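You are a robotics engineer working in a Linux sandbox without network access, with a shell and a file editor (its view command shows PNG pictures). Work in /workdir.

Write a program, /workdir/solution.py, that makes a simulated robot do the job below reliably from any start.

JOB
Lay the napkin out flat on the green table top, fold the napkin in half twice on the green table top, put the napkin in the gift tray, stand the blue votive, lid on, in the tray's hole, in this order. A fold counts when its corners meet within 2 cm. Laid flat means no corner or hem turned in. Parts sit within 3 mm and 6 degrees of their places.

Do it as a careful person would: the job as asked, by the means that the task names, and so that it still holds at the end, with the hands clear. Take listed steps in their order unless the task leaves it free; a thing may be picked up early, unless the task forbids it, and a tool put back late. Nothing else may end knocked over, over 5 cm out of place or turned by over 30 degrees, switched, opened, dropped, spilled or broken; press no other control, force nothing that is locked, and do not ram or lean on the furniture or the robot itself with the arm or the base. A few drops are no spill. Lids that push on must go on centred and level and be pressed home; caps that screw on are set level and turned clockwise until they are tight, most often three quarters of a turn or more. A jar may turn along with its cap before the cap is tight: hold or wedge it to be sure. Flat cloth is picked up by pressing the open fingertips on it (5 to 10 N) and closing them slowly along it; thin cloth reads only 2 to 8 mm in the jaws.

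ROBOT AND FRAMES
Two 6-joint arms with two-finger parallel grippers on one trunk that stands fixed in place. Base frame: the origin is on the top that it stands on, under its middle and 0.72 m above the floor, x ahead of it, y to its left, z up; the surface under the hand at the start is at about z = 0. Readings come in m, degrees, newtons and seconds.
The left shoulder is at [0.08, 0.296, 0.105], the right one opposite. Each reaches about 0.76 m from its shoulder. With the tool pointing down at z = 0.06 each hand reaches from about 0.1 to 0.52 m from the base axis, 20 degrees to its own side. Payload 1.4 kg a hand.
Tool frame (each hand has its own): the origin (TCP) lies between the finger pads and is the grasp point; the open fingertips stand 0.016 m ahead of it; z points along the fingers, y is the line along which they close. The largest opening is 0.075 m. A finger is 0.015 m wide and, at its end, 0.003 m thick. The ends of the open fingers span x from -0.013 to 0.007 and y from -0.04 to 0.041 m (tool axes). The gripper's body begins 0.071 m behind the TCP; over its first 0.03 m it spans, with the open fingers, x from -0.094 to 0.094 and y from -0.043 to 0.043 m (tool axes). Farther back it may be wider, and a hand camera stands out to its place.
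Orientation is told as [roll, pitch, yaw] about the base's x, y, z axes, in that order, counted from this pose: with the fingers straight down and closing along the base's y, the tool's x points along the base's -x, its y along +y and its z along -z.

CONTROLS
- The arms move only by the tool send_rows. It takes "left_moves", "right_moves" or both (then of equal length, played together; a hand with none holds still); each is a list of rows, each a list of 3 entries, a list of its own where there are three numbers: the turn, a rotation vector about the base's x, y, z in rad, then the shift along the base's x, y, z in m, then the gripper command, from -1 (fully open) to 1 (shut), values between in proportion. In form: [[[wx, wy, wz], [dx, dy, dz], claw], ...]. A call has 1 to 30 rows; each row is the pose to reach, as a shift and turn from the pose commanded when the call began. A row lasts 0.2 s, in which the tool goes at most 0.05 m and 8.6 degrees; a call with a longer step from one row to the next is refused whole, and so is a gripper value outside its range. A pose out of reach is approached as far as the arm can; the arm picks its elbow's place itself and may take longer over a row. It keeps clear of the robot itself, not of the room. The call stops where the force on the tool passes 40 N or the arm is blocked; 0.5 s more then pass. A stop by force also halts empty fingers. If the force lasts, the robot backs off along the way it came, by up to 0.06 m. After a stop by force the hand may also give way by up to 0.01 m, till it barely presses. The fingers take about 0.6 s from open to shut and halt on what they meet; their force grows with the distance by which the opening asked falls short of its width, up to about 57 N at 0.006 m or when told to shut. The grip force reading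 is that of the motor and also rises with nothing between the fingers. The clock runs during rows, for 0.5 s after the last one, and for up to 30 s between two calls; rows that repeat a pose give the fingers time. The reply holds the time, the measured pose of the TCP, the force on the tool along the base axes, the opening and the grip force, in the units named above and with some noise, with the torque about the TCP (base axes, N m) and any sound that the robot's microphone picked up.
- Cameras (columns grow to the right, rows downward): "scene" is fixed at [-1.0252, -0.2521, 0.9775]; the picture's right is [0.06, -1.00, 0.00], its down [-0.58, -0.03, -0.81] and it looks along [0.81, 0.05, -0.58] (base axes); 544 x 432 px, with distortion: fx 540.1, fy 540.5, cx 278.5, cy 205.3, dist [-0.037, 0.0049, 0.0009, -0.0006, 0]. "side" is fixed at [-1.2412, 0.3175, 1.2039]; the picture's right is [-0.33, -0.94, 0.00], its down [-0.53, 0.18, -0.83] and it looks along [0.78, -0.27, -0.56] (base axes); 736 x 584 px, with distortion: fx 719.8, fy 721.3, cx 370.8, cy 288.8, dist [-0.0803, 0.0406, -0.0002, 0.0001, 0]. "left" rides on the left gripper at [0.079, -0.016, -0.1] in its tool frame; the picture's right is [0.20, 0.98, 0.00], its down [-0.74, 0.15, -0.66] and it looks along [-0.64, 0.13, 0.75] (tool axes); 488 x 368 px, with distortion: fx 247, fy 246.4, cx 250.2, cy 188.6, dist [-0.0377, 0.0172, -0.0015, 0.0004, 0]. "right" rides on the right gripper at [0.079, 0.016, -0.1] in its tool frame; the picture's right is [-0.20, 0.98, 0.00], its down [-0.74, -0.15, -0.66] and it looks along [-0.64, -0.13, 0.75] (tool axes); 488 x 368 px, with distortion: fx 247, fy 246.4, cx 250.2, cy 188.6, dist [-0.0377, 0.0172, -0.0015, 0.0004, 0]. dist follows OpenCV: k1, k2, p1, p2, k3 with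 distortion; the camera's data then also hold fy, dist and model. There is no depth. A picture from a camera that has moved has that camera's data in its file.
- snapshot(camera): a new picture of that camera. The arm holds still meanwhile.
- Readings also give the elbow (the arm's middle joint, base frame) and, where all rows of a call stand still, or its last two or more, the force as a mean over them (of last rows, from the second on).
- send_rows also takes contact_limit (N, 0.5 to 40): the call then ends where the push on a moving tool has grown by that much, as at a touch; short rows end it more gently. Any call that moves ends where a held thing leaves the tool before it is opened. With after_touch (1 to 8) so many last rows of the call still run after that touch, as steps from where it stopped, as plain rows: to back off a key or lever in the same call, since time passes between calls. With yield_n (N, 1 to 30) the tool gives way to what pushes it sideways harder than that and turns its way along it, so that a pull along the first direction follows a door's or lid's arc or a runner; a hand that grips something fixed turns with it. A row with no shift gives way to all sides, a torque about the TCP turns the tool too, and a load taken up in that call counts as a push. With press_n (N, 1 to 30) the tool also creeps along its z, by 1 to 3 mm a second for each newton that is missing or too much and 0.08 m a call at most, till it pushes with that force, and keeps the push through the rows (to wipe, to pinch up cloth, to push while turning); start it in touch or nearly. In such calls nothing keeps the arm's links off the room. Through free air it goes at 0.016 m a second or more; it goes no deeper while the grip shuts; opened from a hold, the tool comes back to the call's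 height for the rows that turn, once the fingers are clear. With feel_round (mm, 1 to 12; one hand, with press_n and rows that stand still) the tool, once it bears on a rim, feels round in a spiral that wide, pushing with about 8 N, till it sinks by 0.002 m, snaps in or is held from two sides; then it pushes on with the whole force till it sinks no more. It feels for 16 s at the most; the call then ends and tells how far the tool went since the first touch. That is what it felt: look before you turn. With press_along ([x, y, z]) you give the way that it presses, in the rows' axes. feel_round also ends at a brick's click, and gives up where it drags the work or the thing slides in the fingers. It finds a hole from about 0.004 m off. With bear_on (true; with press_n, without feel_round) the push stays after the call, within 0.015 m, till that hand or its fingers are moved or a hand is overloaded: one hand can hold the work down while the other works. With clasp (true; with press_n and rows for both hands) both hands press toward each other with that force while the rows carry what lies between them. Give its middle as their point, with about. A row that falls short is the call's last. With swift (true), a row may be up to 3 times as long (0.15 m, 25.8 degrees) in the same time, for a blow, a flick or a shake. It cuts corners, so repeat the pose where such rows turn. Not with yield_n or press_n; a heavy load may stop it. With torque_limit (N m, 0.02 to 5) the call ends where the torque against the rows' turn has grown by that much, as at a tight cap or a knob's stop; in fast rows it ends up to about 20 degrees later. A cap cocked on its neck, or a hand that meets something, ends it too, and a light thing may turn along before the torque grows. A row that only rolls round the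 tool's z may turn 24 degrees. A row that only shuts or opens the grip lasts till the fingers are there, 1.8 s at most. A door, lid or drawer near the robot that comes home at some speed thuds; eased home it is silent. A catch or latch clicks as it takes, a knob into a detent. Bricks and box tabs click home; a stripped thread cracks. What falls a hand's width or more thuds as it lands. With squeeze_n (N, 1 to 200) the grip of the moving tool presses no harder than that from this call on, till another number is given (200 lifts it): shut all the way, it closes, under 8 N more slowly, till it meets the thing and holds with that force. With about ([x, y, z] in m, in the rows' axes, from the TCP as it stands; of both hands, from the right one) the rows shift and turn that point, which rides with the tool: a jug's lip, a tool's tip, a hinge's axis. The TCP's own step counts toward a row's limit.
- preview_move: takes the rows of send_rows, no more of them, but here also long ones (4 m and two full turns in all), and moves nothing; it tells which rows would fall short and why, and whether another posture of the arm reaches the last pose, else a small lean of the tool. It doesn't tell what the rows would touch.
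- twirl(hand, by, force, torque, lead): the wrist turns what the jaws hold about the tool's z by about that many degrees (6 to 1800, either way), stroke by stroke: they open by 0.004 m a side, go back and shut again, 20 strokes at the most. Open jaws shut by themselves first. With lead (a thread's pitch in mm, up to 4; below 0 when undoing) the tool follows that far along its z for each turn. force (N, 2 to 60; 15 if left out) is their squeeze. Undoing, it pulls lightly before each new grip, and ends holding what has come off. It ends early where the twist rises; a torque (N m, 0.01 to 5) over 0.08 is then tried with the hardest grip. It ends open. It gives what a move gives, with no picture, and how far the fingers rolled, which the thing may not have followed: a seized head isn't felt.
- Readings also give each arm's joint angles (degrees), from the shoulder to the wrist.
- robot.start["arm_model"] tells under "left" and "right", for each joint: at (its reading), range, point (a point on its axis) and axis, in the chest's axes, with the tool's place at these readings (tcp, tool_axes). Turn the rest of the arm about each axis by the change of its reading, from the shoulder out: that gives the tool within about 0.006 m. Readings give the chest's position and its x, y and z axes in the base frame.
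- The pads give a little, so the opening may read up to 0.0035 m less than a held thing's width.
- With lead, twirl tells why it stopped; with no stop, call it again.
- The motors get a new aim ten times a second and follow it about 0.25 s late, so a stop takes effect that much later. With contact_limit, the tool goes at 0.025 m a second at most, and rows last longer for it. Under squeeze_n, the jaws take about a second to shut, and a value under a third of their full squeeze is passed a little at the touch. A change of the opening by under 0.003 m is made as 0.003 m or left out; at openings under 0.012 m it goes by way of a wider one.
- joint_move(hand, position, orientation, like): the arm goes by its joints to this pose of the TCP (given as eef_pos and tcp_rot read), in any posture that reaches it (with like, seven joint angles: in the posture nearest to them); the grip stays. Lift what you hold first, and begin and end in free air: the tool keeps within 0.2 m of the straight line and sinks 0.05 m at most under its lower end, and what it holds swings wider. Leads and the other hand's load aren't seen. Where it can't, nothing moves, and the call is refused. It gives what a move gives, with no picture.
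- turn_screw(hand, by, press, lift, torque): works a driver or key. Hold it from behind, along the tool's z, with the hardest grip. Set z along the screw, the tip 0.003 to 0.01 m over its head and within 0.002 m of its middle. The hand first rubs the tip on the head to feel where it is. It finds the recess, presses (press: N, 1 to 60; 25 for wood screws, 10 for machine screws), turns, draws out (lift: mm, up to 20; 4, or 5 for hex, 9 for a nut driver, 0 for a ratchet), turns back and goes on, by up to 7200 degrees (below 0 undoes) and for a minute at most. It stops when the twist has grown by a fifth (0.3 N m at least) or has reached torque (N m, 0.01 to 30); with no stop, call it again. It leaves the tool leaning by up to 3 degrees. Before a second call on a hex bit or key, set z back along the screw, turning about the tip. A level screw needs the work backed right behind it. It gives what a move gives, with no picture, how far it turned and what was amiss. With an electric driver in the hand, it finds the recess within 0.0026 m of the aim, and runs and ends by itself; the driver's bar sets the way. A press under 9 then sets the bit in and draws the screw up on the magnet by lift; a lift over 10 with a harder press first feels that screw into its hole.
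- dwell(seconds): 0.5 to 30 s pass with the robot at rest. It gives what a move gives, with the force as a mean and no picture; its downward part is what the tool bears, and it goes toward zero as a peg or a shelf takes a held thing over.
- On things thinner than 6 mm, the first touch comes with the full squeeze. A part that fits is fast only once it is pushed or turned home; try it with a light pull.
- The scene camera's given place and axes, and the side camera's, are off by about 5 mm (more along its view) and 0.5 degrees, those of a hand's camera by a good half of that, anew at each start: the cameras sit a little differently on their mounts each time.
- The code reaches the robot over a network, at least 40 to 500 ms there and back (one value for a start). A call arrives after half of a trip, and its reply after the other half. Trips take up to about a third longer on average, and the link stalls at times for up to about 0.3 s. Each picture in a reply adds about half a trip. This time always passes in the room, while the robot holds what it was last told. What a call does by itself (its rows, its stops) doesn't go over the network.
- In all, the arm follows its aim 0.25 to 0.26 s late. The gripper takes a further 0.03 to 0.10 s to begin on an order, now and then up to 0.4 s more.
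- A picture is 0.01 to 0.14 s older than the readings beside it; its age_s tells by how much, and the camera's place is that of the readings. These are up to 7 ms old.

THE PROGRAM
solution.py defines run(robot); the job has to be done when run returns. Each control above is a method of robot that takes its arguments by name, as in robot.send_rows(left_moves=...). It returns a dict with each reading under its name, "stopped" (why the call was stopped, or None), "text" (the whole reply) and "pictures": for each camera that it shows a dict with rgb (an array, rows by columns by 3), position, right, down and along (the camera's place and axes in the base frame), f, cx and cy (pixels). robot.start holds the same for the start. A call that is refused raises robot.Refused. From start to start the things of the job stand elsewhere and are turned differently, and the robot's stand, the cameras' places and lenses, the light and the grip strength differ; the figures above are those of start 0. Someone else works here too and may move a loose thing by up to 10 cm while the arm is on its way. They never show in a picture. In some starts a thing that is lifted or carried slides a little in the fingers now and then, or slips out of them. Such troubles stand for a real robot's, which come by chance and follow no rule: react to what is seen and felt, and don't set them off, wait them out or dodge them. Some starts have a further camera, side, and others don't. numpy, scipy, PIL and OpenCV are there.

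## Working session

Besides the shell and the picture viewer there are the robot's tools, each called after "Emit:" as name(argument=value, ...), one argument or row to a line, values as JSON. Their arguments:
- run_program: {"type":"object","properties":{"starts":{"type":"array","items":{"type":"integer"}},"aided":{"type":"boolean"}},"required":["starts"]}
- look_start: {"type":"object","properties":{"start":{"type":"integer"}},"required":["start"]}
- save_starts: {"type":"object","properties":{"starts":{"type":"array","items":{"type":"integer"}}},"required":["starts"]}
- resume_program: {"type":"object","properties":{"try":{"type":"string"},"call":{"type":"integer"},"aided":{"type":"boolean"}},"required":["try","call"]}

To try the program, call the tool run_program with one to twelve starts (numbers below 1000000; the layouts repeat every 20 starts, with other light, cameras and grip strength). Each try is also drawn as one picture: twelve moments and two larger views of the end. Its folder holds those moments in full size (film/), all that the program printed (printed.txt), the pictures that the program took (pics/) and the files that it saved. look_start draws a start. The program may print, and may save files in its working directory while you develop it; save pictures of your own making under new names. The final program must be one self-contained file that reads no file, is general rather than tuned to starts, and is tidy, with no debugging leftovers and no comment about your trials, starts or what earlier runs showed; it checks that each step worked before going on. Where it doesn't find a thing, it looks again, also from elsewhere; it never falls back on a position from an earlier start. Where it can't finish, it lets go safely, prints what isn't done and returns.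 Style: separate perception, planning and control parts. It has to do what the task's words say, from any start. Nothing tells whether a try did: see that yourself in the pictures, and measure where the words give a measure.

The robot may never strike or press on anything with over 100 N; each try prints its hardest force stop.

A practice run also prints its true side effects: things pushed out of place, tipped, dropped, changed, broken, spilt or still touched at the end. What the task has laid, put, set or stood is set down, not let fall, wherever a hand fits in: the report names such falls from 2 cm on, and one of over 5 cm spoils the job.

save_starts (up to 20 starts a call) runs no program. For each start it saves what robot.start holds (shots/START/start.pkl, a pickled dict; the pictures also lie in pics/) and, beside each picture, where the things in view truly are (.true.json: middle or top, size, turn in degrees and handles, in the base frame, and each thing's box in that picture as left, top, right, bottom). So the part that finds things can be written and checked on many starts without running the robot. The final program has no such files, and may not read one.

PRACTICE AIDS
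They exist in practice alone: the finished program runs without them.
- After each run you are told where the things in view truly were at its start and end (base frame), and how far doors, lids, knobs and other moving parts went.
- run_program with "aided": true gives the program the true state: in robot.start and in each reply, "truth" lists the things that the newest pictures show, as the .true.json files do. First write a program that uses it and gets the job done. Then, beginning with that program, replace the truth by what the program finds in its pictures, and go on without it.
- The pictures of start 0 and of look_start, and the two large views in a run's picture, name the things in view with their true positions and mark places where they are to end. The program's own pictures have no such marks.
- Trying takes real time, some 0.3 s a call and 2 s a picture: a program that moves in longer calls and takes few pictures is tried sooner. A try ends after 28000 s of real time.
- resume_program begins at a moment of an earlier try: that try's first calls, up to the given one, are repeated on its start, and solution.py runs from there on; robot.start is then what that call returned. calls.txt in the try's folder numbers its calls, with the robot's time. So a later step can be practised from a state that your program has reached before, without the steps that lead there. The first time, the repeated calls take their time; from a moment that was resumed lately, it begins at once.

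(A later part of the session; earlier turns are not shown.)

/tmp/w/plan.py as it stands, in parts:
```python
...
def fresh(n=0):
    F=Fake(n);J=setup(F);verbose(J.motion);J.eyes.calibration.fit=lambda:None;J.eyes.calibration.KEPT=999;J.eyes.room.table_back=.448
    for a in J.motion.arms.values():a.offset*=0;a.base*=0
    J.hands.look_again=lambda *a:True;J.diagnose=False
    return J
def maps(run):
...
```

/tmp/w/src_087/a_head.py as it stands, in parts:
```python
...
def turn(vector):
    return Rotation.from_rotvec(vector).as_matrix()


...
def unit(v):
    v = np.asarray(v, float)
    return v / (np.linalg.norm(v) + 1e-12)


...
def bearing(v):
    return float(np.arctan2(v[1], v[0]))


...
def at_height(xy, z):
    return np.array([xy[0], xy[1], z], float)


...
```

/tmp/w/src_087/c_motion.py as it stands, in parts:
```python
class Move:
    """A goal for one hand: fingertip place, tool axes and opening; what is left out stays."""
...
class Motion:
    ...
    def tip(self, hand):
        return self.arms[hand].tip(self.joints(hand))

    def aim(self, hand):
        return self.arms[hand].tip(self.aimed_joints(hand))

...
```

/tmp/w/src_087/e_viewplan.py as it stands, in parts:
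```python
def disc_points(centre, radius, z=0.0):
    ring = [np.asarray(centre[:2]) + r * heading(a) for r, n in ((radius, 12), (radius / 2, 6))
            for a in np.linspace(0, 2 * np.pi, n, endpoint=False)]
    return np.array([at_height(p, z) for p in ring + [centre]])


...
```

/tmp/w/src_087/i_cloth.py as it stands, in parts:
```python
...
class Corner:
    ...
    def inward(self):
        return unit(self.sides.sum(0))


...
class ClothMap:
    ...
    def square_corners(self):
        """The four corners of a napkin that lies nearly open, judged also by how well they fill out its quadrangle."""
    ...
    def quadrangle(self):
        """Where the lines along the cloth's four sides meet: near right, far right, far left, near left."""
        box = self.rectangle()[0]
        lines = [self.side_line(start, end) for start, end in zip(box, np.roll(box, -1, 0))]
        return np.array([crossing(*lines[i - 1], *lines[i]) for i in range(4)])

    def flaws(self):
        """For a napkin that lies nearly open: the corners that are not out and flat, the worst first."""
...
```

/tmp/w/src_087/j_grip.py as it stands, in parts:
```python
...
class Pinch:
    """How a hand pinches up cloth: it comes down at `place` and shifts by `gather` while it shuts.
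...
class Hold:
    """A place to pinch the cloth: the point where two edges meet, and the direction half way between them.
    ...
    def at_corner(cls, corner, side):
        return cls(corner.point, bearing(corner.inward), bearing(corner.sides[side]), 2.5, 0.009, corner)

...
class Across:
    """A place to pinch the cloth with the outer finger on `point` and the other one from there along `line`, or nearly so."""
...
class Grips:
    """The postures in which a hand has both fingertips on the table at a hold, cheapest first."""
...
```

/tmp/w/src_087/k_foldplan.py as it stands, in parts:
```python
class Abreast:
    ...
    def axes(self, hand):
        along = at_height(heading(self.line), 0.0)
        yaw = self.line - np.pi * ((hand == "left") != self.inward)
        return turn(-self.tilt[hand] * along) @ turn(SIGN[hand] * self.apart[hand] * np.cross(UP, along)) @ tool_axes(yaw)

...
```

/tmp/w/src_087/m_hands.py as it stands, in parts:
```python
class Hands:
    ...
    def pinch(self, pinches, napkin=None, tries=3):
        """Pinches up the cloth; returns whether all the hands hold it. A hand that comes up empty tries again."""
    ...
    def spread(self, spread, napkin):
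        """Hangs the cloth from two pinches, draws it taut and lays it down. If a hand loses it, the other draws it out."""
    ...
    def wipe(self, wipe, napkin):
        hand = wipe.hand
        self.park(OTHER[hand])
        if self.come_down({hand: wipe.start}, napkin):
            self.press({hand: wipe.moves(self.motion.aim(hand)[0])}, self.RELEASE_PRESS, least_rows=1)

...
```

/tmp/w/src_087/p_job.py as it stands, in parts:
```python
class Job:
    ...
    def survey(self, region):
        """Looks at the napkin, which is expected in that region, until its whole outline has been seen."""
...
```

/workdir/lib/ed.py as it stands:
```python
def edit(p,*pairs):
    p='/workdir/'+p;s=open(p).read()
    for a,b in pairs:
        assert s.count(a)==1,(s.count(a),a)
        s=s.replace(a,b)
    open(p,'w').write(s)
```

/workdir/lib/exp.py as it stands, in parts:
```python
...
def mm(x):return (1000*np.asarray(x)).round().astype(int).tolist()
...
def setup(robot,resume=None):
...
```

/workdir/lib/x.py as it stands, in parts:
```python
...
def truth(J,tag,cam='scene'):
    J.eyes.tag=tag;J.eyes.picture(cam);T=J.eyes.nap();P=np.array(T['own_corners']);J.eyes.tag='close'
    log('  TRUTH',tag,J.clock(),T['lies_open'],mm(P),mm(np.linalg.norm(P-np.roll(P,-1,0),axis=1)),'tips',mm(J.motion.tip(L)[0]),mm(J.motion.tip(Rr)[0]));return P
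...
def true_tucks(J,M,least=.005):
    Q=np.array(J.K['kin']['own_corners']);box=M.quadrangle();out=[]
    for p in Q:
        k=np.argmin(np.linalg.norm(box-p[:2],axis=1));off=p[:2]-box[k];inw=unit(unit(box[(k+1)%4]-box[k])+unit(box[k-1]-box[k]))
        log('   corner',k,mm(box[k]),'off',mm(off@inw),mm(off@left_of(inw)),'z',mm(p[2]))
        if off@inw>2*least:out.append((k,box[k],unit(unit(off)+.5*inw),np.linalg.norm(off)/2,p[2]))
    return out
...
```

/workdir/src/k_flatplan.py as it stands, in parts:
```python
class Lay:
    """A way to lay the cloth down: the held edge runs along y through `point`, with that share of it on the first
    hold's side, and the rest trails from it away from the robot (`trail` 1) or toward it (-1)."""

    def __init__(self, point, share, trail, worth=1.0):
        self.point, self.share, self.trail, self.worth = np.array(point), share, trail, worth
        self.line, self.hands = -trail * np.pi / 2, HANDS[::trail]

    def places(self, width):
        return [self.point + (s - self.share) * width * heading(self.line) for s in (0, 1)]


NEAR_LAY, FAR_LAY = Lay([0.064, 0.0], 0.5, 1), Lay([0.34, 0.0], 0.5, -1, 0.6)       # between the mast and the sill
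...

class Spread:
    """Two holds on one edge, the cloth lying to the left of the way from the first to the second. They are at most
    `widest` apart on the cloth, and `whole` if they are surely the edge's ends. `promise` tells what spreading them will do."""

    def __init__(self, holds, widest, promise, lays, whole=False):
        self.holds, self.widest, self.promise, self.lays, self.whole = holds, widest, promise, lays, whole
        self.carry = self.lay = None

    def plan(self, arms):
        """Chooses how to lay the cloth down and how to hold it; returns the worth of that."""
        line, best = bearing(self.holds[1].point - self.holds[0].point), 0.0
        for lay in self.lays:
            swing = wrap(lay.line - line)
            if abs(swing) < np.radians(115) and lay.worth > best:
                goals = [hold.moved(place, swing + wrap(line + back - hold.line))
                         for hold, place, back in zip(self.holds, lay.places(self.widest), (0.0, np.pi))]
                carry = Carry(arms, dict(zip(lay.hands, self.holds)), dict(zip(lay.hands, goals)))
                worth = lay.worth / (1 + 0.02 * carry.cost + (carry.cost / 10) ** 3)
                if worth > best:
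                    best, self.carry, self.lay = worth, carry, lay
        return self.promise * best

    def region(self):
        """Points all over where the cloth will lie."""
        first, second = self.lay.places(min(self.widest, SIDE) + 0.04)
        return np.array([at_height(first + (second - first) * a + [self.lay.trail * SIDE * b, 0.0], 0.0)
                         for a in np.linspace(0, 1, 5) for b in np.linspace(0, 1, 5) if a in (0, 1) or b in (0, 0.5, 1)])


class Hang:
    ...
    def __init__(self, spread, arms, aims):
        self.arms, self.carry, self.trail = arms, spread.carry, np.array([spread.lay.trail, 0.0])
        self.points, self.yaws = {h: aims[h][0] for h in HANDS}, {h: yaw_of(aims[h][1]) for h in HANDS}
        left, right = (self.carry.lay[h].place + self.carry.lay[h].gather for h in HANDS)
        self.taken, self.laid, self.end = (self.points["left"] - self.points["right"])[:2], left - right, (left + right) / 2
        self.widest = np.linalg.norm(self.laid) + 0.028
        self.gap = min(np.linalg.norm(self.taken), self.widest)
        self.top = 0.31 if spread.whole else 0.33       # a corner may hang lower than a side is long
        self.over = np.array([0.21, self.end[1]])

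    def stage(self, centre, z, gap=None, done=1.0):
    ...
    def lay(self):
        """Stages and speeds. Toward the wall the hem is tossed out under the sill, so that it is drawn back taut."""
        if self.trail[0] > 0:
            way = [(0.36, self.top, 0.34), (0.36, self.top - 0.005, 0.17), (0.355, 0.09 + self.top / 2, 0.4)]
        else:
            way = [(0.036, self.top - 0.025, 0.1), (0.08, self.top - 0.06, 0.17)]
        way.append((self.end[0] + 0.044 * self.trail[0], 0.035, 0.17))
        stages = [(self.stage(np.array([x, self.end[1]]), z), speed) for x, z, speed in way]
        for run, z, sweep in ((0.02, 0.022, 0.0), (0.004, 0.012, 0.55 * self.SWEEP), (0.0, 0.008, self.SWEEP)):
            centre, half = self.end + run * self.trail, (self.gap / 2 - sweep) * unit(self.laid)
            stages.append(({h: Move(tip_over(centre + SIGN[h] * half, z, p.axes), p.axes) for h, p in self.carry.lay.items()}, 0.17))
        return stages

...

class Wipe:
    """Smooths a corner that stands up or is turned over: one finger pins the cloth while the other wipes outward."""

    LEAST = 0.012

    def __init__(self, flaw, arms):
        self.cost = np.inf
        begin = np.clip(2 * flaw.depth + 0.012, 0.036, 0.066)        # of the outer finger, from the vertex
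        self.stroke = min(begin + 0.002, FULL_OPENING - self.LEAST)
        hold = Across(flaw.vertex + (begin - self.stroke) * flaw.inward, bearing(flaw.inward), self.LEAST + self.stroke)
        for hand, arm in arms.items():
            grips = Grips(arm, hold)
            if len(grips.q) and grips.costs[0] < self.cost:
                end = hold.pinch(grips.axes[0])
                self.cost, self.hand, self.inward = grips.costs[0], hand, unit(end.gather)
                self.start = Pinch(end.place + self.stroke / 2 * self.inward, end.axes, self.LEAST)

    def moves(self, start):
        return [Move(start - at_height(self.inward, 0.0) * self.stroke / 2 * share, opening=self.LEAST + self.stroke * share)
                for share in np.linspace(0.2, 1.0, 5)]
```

```bash
cd /workdir; cp -r src /tmp/w/src_090; cp /tmp/w/src_084/c_motion.py src/c_motion.py; python3 - <<'E'
import sys;sys.path.insert(0,'lib')
from ed import edit
edit('src/k_flatplan.py',
('''    hold's side, and the rest trails from it away from the robot (`trail` 1) or toward it (-1)."""

    def __init__(self, point, share, trail, worth=1.0):
        self.point, self.share, self.trail, self.worth = np.array(point), share, trail, worth
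''','''    hold's side, and the rest trails from it away from the robot (`trail` 1) or toward it (-1). In a lay that is
    `turned`, the cloth doubles back under the held edge, so that its other end lies near the robot, underside up."""

    def __init__(self, point, share, trail, worth=1.0, turned=False):
        self.point, self.share, self.trail, self.worth, self.turned = np.array(point), share, trail, worth, turned
'''),
("\n\nclass Spread:","TURNED_LAY = Lay([0.197, 0.0], 0.5, 1, turned=True)\n\n\nclass Spread:"),
('''        return np.array([at_height(first + (second - first) * a + [self.lay.trail * SIDE * b, 0.0], 0.0)
''','''        back, ahead = (-0.13, 0.11) if self.lay.turned else (0.0, self.lay.trail * SIDE)
        return np.array([at_height(first + (second - first) * a + [back + (ahead - back) * b, 0.0], 0.0)
'''),
("        self.over = np.array([0.21, self.end[1]])\n","        self.over, self.turned = np.array([0.21, self.end[1]]), spread.lay.turned\n"),
('''        if self.trail[0] > 0:
            way =''','''        if self.turned:
            way = [(0.096, self.top, 0.34), (0.096, self.top - 0.005, 0.17), (0.101, 0.09 + self.top / 2, 0.4), (0.315, 0.085, 0.17)]
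        elif self.trail[0] > 0:
            way ='''))
s=open('src/k_flatplan.py').read();s=s[:s.index('class Wipe')]+'''class Wipe:
    """Smooths a corner that stands up or is turned over. One finger pins the cloth, while the other skims outward
    over it and then presses the corner down."""

    LEAST, TILT = 0.012, np.radians(5)

    def __init__(self, flaw, arms):
        self.cost = np.inf
        begin = np.clip(2 * flaw.depth + 0.014, 0.04, 0.068)        # of the outer finger, from the vertex
        self.stroke = min(begin - 0.008, FULL_OPENING - self.LEAST)
        hold = Across(flaw.vertex + (begin - self.stroke) * flaw.inward, bearing(flaw.inward), self.LEAST + self.stroke)
        for hand, arm in arms.items():
            grips = Grips(arm, hold)
            if len(grips.q) and grips.costs[0] < self.cost:
                end = hold.pinch(grips.axes[0])
                self.cost, self.hand, self.inward = grips.costs[0], hand, at_height(unit(end.gather), 0.0)
                self.start = Pinch(end.place + self.stroke / 2 * self.inward[:2], end.axes, self.LEAST)

    def moves(self, start, axes):
        """From where the hand has touched down."""
        moves = []
        for share, tilt in [(share, self.TILT) for share in np.linspace(0.0, 1.0, 6)] + [(1.0, 0.0)] * 3:
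            opening = self.LEAST + self.stroke * share
            point = start - self.inward * self.stroke / 2 * share + UP * tilt * opening / 2
            moves.append(Move(point, turn(tilt * np.cross(UP, self.inward)) @ axes, opening))
        return moves
''';open('src/k_flatplan.py','w').write(s)
edit('src/m_hands.py',("wipe.moves(self.motion.aim(hand)[0])","wipe.moves(*self.motion.aim(hand))"))
E
cat >> lib/x.py <<'E'
def near_spread(J,M,lay):
    cs=M.square_corners();s=Spread((Hold.at_corner(cs[3],0),Hold.at_corner(cs[0],1)),SIDE,1.,[lay],True);s.plan(J.motion.arms);return s
def do_wipes(J,M,which=range(4),tag='v'):
    n=0;box=M.quadrangle()
    for f in M.flaws():
        k=np.argmin(np.linalg.norm(box-f.vertex,axis=1))
        if k in which:
            w=Wipe(f,J.motion.arms);log('WIPE',k,mm(f.vertex),mm(f.depth),'cost %.1f'%w.cost)
            if w.cost<8:J.hands.wipe(w,None);truth(J,tag,w.hand);n+=1
    return n
E
cat > solution.py <<'E'
import sys; sys.path.insert(0,'/workdir/lib')
from x import *
def run(robot):
    J=setup(robot,resume='083_start130');m=J.motion;J.diagnose=False;H=J.hands
    M=J.survey(disc_points([.22,0],.2))
    s=near_spread(J,M,TURNED_LAY);H.spread(s,M);M=J.survey(s.region());true_tucks(J,M)
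    if do_wipes(J,M,(0,3)):M=J.survey(s.region())
    s=near_spread(J,M,NEAR_LAY);H.spread(s,M);M=J.survey(s.region());true_tucks(J,M)
    if do_wipes(J,M):M=J.survey(s.region());true_tucks(J,M)
E
cat > /tmp/w/plan4.py <<'E'
import sys;sys.path.insert(0,'/tmp/w')
from plan import *
open('log.txt','w')
for t,M in maps('088_start130'):
    J=fresh();s=near_spread(J,M,TURNED_LAY);print(J.hands.spread(s,M),J.clock())
    for f in M.flaws():w=Wipe(f,J.motion.arms);J.hands.wipe(w,None);print(w.cost,J.clock(),J.motion.tip(w.hand))
    break
print(''.join(l for l in open('log.txt') if 'down' not in l))
E
python3 /tmp/w/plan4.py 2>&1 | tail -30
```

```text
Traceback (most recent call last):
  File "/tmp/w/plan4.py", line 5, in <module>
    J=fresh();s=near_spread(J,M,TURNED_LAY);print(J.hands.spread(s,M),J.clock())
                                                  ~~~~~~~~~~~~~~^^^^^
  File "/workdir/lib/exp.py", line 18, in g
    if before:before(*a,**k)
              ~~~~~~^^^^^^^^
  File "/workdir/lib/exp.py", line 67, in sp
    log('SPREAD',''.join('C' if x.corner else 'p' for x in s.holds),'promise %.2f whole %d trail %.0f cost %.2f'%(s.promise,s.whole,s.lay.trail,s.carry.cost),
                                                                                                                                    ^^^^^^^^^^^
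AttributeError: 'NoneType' object has no attribute 'trail'
```

```bash
cd /workdir && ls && wc -l src/*.py lib/*.py && cat solution.py && cat /tmp/w/plan4.py
```

```text
data
lib
pics
runs
shots
solution.py
src
start0
view
    99 src/a_head.py
   253 src/b_kin.py
   210 src/c_motion.py
    82 src/d_camera.py
    46 src/e_viewplan.py
   107 src/f_colour.py
   123 src/g_calib.py
    58 src/h_eyes.py
   310 src/i_cloth.py
   181 src/i_things.py
   125 src/j_grip.py
   219 src/k_flatplan.py
   118 src/k_foldplan.py
    40 src/k_partplan.py
   207 src/m_hands.py
   144 src/n_parts.py
   196 src/p_job.py
     2 lib/ab.py
    19 lib/brief.py
    28 lib/cam.py
    18 lib/cv.py
    22 lib/cview.py
    38 lib/dev.py
    22 lib/draw.py
     6 lib/ed.py
   102 lib/exp.py
    32 lib/f2.py
    27 lib/f2b.py
    15 lib/f2c.py
    15 lib/f2d.py
    20 lib/f2one.py
    40 lib/fake.py
    14 lib/fv.py
     7 lib/hs.py
    15 lib/hv.py
     9 lib/last.py
    51 lib/posefit.py
    17 lib/pv.py
    78 lib/rob.py
    14 lib/scn.py
    17 lib/show.py
    44 lib/sv.py
    17 lib/tp.py
    11 lib/tv.py
   204 lib/x.py
  3422 total
import sys; sys.path.insert(0,'/workdir/lib')
from x import *
def run(robot):
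    J=setup(robot,resume='083_start130');m=J.motion;J.diagnose=False;H=J.hands
    M=J.survey(disc_points([.22,0],.2))
    s=near_spread(J,M,TURNED_LAY);H.spread(s,M);M=J.survey(s.region());true_tucks(J,M)
    if do_wipes(J,M,(0,3)):M=J.survey(s.region())
    s=near_spread(J,M,NEAR_LAY);H.spread(s,M);M=J.survey(s.region());true_tucks(J,M)
    if do_wipes(J,M):M=J.survey(s.region());true_tucks(J,M)
import sys;sys.path.insert(0,'/tmp/w')
from plan import *
open('log.txt','w')
for t,M in maps('088_start130'):
    J=fresh();s=near_spread(J,M,TURNED_LAY);print(J.hands.spread(s,M),J.clock())
    for f in M.flaws():w=Wipe(f,J.motion.arms);J.hands.wipe(w,None);print(w.cost,J.clock(),J.motion.tip(w.hand))
    break
print(''.join(l for l in open('log.txt') if 'down' not in l))
```

```bash
cd /workdir && cat src/k_flatplan.py
```

```text
class Lay:
    """A way to lay the cloth down: the held edge runs along y through `point`, with that share of it on the first
    hold's side, and the rest trails from it away from the robot (`trail` 1) or toward it (-1). In a lay that is
    `turned`, the cloth doubles back under the held edge, so that its other end lies near the robot, underside up."""

    def __init__(self, point, share, trail, worth=1.0, turned=False):
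        self.point, self.share, self.trail, self.worth, self.turned = np.array(point), share, trail, worth, turned
        self.line, self.hands = -trail * np.pi / 2, HANDS[::trail]

    def places(self, width):
        return [self.point + (s - self.share) * width * heading(self.line) for s in (0, 1)]


NEAR_LAY, FAR_LAY = Lay([0.064, 0.0], 0.5, 1), Lay([0.34, 0.0], 0.5, -1, 0.6)       # between the mast and the sill
HEAP_LAY = Lay([0.315, 0.0], 0.5, -1, 0.6)
CORNER_LAYS = Lay([0.064, 0.138], 0, 1), Lay([0.064, -0.138], 1, 1)       # the side at the held corner stays in reach
TURNED_LAY = Lay([0.197, 0.0], 0.5, 1, turned=True)


class Spread:
    """Two holds on one edge, the cloth lying to the left of the way from the first to the second. They are at most
    `widest` apart on the cloth, and `whole` if they are surely the edge's ends. `promise` tells what spreading them will do."""

    def __init__(self, holds, widest, promise, lays, whole=False):
        self.holds, self.widest, self.promise, self.lays, self.whole = holds, widest, promise, lays, whole
        self.carry = self.lay = None

    def plan(self, arms):
        """Chooses how to lay the cloth down and how to hold it; returns the worth of that."""
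        line, best = bearing(self.holds[1].point - self.holds[0].point), 0.0
        for lay in self.lays:
            swing = wrap(lay.line - line)
            if abs(swing) < np.radians(115) and lay.worth > best:
                goals = [hold.moved(place, swing + wrap(line + back - hold.line))
                         for hold, place, back in zip(self.holds, lay.places(self.widest), (0.0, np.pi))]
                carry = Carry(arms, dict(zip(lay.hands, self.holds)), dict(zip(lay.hands, goals)))
                worth = lay.worth / (1 + 0.02 * carry.cost + (carry.cost / 10) ** 3)
                if worth > best:
                    best, self.carry, self.lay = worth, carry, lay
        return self.promise * best

    def region(self):
        """Points all over where the cloth will lie."""
        first, second = self.lay.places(min(self.widest, SIDE) + 0.04)
        back, ahead = (-0.13, 0.11) if self.lay.turned else (0.0, self.lay.trail * SIDE)
        return np.array([at_height(first + (second - first) * a + [back + (ahead - back) * b, 0.0], 0.0)
                         for a in np.linspace(0, 1, 5) for b in np.linspace(0, 1, 5) if a in (0, 1) or b in (0, 0.5, 1)])


class Hang:
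    """The way of the two hands that hold a spread, from their `aims` on the table up and down again."""

    FARTHEST = 0.38        # hanging cloth stays in front of the sill
    SWEEP = 0.018          # the hands land moving toward each other, so that the corners beside them trail outward

    def __init__(self, spread, arms, aims):
        self.arms, self.carry, self.trail = arms, spread.carry, np.array([spread.lay.trail, 0.0])
        self.points, self.yaws = {h: aims[h][0] for h in HANDS}, {h: yaw_of(aims[h][1]) for h in HANDS}
        left, right = (self.carry.lay[h].place + self.carry.lay[h].gather for h in HANDS)
        self.taken, self.laid, self.end = (self.points["left"] - self.points["right"])[:2], left - right, (left + right) / 2
        self.widest = np.linalg.norm(self.laid) + 0.028
        self.gap = min(np.linalg.norm(self.taken), self.widest)
        self.top = 0.31 if spread.whole else 0.33       # a corner may hang lower than a side is long
        self.over, self.turned = np.array([0.21, self.end[1]]), spread.lay.turned

    def stage(self, centre, z, gap=None, done=1.0):
        """The hands that share of the way through their turn; one that would be too far swings round the other."""
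        gap = gap or self.gap
        across = gap * heading(bearing(self.taken) + done * wrap(bearing(self.laid) - bearing(self.taken)))
        places = {h: centre + SIGN[h] * across / 2 for h in HANDS}
        near, far = sorted(HANDS, key=lambda h: places[h][0])
        places[near][0] = np.clip(places[near][0], 0.07, self.FARTHEST)
        ahead = min(abs(across[0]), self.FARTHEST - places[near][0])
        places[far] = places[near] + [ahead, SIGN[far] * np.sign(across[1]) * np.sqrt(gap ** 2 - ahead ** 2)]
        back = wrap(bearing(places["left"] - places["right"]) - bearing(across))
        return {h: Move.easy(self.arms[h], at_height(places[h], z), self.yaws[h] + done * self.carry.turns[h] + back) for h in HANDS}

    def lift(self):
        middle = (self.points["left"] + self.points["right"])[:2] / 2
        return [{h: Move(self.points[h] + UP * 0.04) for h in HANDS}, self.stage((2 * middle + self.over) / 3, 0.15, done=0.35),
                self.stage((middle + 2 * self.over) / 3, 0.24, done=0.7), self.stage(self.over, self.top)]

    def stretched(self):
        return self.stage(self.over, self.top, self.widest)

    def shake(self):
        return [self.stage(self.over + [x, 0.0], self.top + z) for x, z in [(0.04, 0.02), (-0.04, 0.0)] * 3]

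    def ready(self):
        return self.stage(np.array([0.228 if self.trail[0] > 0 else 0.07, self.end[1]]), self.top)

    def lay(self):
        """Stages and speeds. Toward the wall the hem is tossed out under the sill, so that it is drawn back taut."""
        if self.turned:
            way = [(0.096, self.top, 0.34), (0.096, self.top - 0.005, 0.17), (0.101, 0.09 + self.top / 2, 0.4), (0.315, 0.085, 0.17)]
        elif self.trail[0] > 0:
            way = [(0.36, self.top, 0.34), (0.36, self.top - 0.005, 0.17), (0.355, 0.09 + self.top / 2, 0.4)]
        else:
            way = [(0.036, self.top - 0.025, 0.1), (0.08, self.top - 0.06, 0.17)]
        way.append((self.end[0] + 0.044 * self.trail[0], 0.035, 0.17))
        stages = [(self.stage(np.array([x, self.end[1]]), z), speed) for x, z, speed in way]
        for run, z, sweep in ((0.02, 0.022, 0.0), (0.004, 0.012, 0.55 * self.SWEEP), (0.0, 0.008, self.SWEEP)):
            centre, half = self.end + run * self.trail, (self.gap / 2 - sweep) * unit(self.laid)
            stages.append(({h: Move(tip_over(centre + SIGN[h] * half, z, p.axes), p.axes) for h, p in self.carry.lay.items()}, 0.17))
        return stages

    def releases(self):
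        """The pinches to undo at the end, which also takes back the sweep."""
        return {h: Pinch(p.place, p.axes, p.opening, p.gather - 0.75 * SIGN[h] * self.SWEEP * unit(self.laid))
                for h, p in self.carry.lay.items()}


def hold_at_end(napkin, point, line):
    """A hold where the outline comes to an end, be that a corner or not."""
    points = napkin.points[:, :2]
    return Hold(point, bearing(points[np.linalg.norm(points - point, axis=1) < 0.05].mean(0) - point), line, care=1.0)


def outermost(napkin, direction, line):
    """A hold at the end of the cloth that lies farthest in that direction."""
    return hold_at_end(napkin, napkin.points[np.argmax(napkin.points[:, :2] @ heading(direction)), :2], line)


def corner_spreads(napkin, corners):
    """Spreads by two corners that may be neighbours: they lay the napkin out."""
    for a, b in itertools.permutations(corners, 2):
        apart, line = np.linalg.norm(b.point - a.point), bearing(b.point - a.point)
        holds = Hold.at_corner(a, 0), Hold.at_corner(b, 1)
        askew = max(abs(wrap(holds[0].line - line)), abs(wrap(holds[1].line - line - np.pi)))
        if not 0.22 < apart < SIDE + 0.02 or askew > np.radians(55):
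            continue
        off = np.linalg.norm(napkin.edge_from(a, 0) - b.point, axis=1)
        length = max(np.argmin(off) * TopView.CELL, apart) if off.min(initial=1.0) < 0.01 else max(apart, SIDE - 0.03)
        agree = napkin.squarish or (a.hemmed_side, b.hemmed_side) == ((0, 1) if a.hem == b.hem else (1, 0))
        promise = (a.score * b.score) ** 0.33 * np.interp(SIDE - length, [0.0, 0.035, 0.09], [1.7, 1.1, 0.6])
        promise *= (1.0 if agree else 0.7) * napkin.edge_likeness(a.point, b.point) / (1 + 0.3 * askew)
        yield Spread(holds, SIDE, promise, [NEAR_LAY, FAR_LAY], agree and length > SIDE - 0.03)


def edge_spreads(napkin, corners):
    """Spreads by a corner and the far end of one of its edges: they bare the edge on its other side."""
    for corner, side in itertools.product(corners, (0, 1)):
        edge, sense = napkin.edge_from(corner, side), 1 - 2 * side
        end = max(edge, key=lambda point: point @ heading(bearing(corner.sides[side]) + 0.1 * sense), default=corner.point)
        apart, line = np.linalg.norm(end - corner.point), bearing(end - corner.point)
        bend = sense * wrap(line - bearing(corner.sides[side]))
        if apart > 0.21 and np.radians(-20) < bend < np.radians(36):
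            holds = Hold.at_corner(corner, side), hold_at_end(napkin, end, line + np.pi)
            promise = corner.score ** 0.6 * np.interp(apart, [0.21, 0.28], [0.6, 0.9]) * (1 - (bend / np.radians(55)) ** 2)
            promise *= napkin.edge_likeness(*(corner.point, end)[::sense]) * (0.6 if napkin.squarish else 1.0)
            yield Spread(holds[::sense], SIDE + 0.005, promise, [CORNER_LAYS[side], FAR_LAY])


def blind_spreads(napkin):
    """Spreads by the two ends of a heap: a corner then hangs lowest, and comes to lie open toward the robot."""
    for line in np.radians([90, 70, 110, 50, 130, 30, 150]):
        holds = outermost(napkin, line + np.pi, line), outermost(napkin, line, line + np.pi)
        apart = np.linalg.norm(holds[1].point - holds[0].point)
        if apart > 0.19:
            promise = (0.4 + 0.5 * min(apart, SIDE)) * np.interp(napkin.area / SIDE ** 2, [0.4, 0.7], [1.0, 0.5])
            yield Spread(holds, SIDE + 0.05, promise, [HEAP_LAY])


def best_spread(napkin, arms, tried):
    """The most promising spread that the arms can make, or None. The pairs of points in `tried` have been of little use."""
    heaped = napkin.area < 0.31 * SIDE ** 2
    corners = [c for c in (napkin.square_corners() if napkin.squarish else napkin.corners()) if c.score > (0.9 if heaped else 0.15)][:6]
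    spreads = [*corner_spreads(napkin, corners), *edge_spreads(napkin, corners), *blind_spreads(napkin)]
    for spread in spreads:
        points = [hold.point for hold in spread.holds]
        spread.promise *= 0.6 ** sum(cdist(points, pair).min(1).max() < 0.05 for pair in tried)
    best, best_worth = None, 0.08
    for spread in sorted(spreads, key=lambda s: -s.promise):
        if spread.promise > best_worth:
            worth = spread.plan(arms)
            if worth > best_worth:
                best, best_worth = spread, worth
    return best


def best_streak(napkin, arms, tried, directions=YAWS[::3]):
    """The hand and the pinch for picking the cloth up by its end in one of the directions, or None."""
    options = []
    for direction, (hand, arm) in itertools.product(directions, arms.items()):
        hold = outermost(napkin, direction, direction + np.pi)
        grips = Grips(arm, hold)
        if len(grips.q):
            stale = sum(cdist([hold.point], pair).min() < 0.05 for pair in tried)
            outlying = np.linalg.norm(hold.point - napkin.points[:, :2].mean(0))
            options.append((0.2 * grips.costs[0] + stale - 5 * outlying, hand, hold.pinch(grips.axes[0])))
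    return min(options, key=lambda option: option[0])[1:] if options else None


class Wipe:
    """Smooths a corner that stands up or is turned over. One finger pins the cloth, while the other skims outward
    over it and then presses the corner down."""

    LEAST, TILT = 0.012, np.radians(5)

    def __init__(self, flaw, arms):
        self.cost = np.inf
        begin = np.clip(2 * flaw.depth + 0.014, 0.04, 0.068)        # of the outer finger, from the vertex
        self.stroke = min(begin - 0.008, FULL_OPENING - self.LEAST)
        hold = Across(flaw.vertex + (begin - self.stroke) * flaw.inward, bearing(flaw.inward), self.LEAST + self.stroke)
        for hand, arm in arms.items():
            grips = Grips(arm, hold)
            if len(grips.q) and grips.costs[0] < self.cost:
                end = hold.pinch(grips.axes[0])
                self.cost, self.hand, self.inward = grips.costs[0], hand, at_height(unit(end.gather), 0.0)
                self.start = Pinch(end.place + self.stroke / 2 * self.inward[:2], end.axes, self.LEAST)

    def moves(self, start, axes):
        """From where the hand has touched down."""
        moves = []
        for share, tilt in [(share, self.TILT) for share in np.linspace(0.0, 1.0, 6)] + [(1.0, 0.0)] * 3:
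            opening = self.LEAST + self.stroke * share
            point = start - self.inward * self.stroke / 2 * share + UP * tilt * opening / 2
            moves.append(Move(point, turn(tilt * np.cross(UP, self.inward)) @ axes, opening))
        return moves
```

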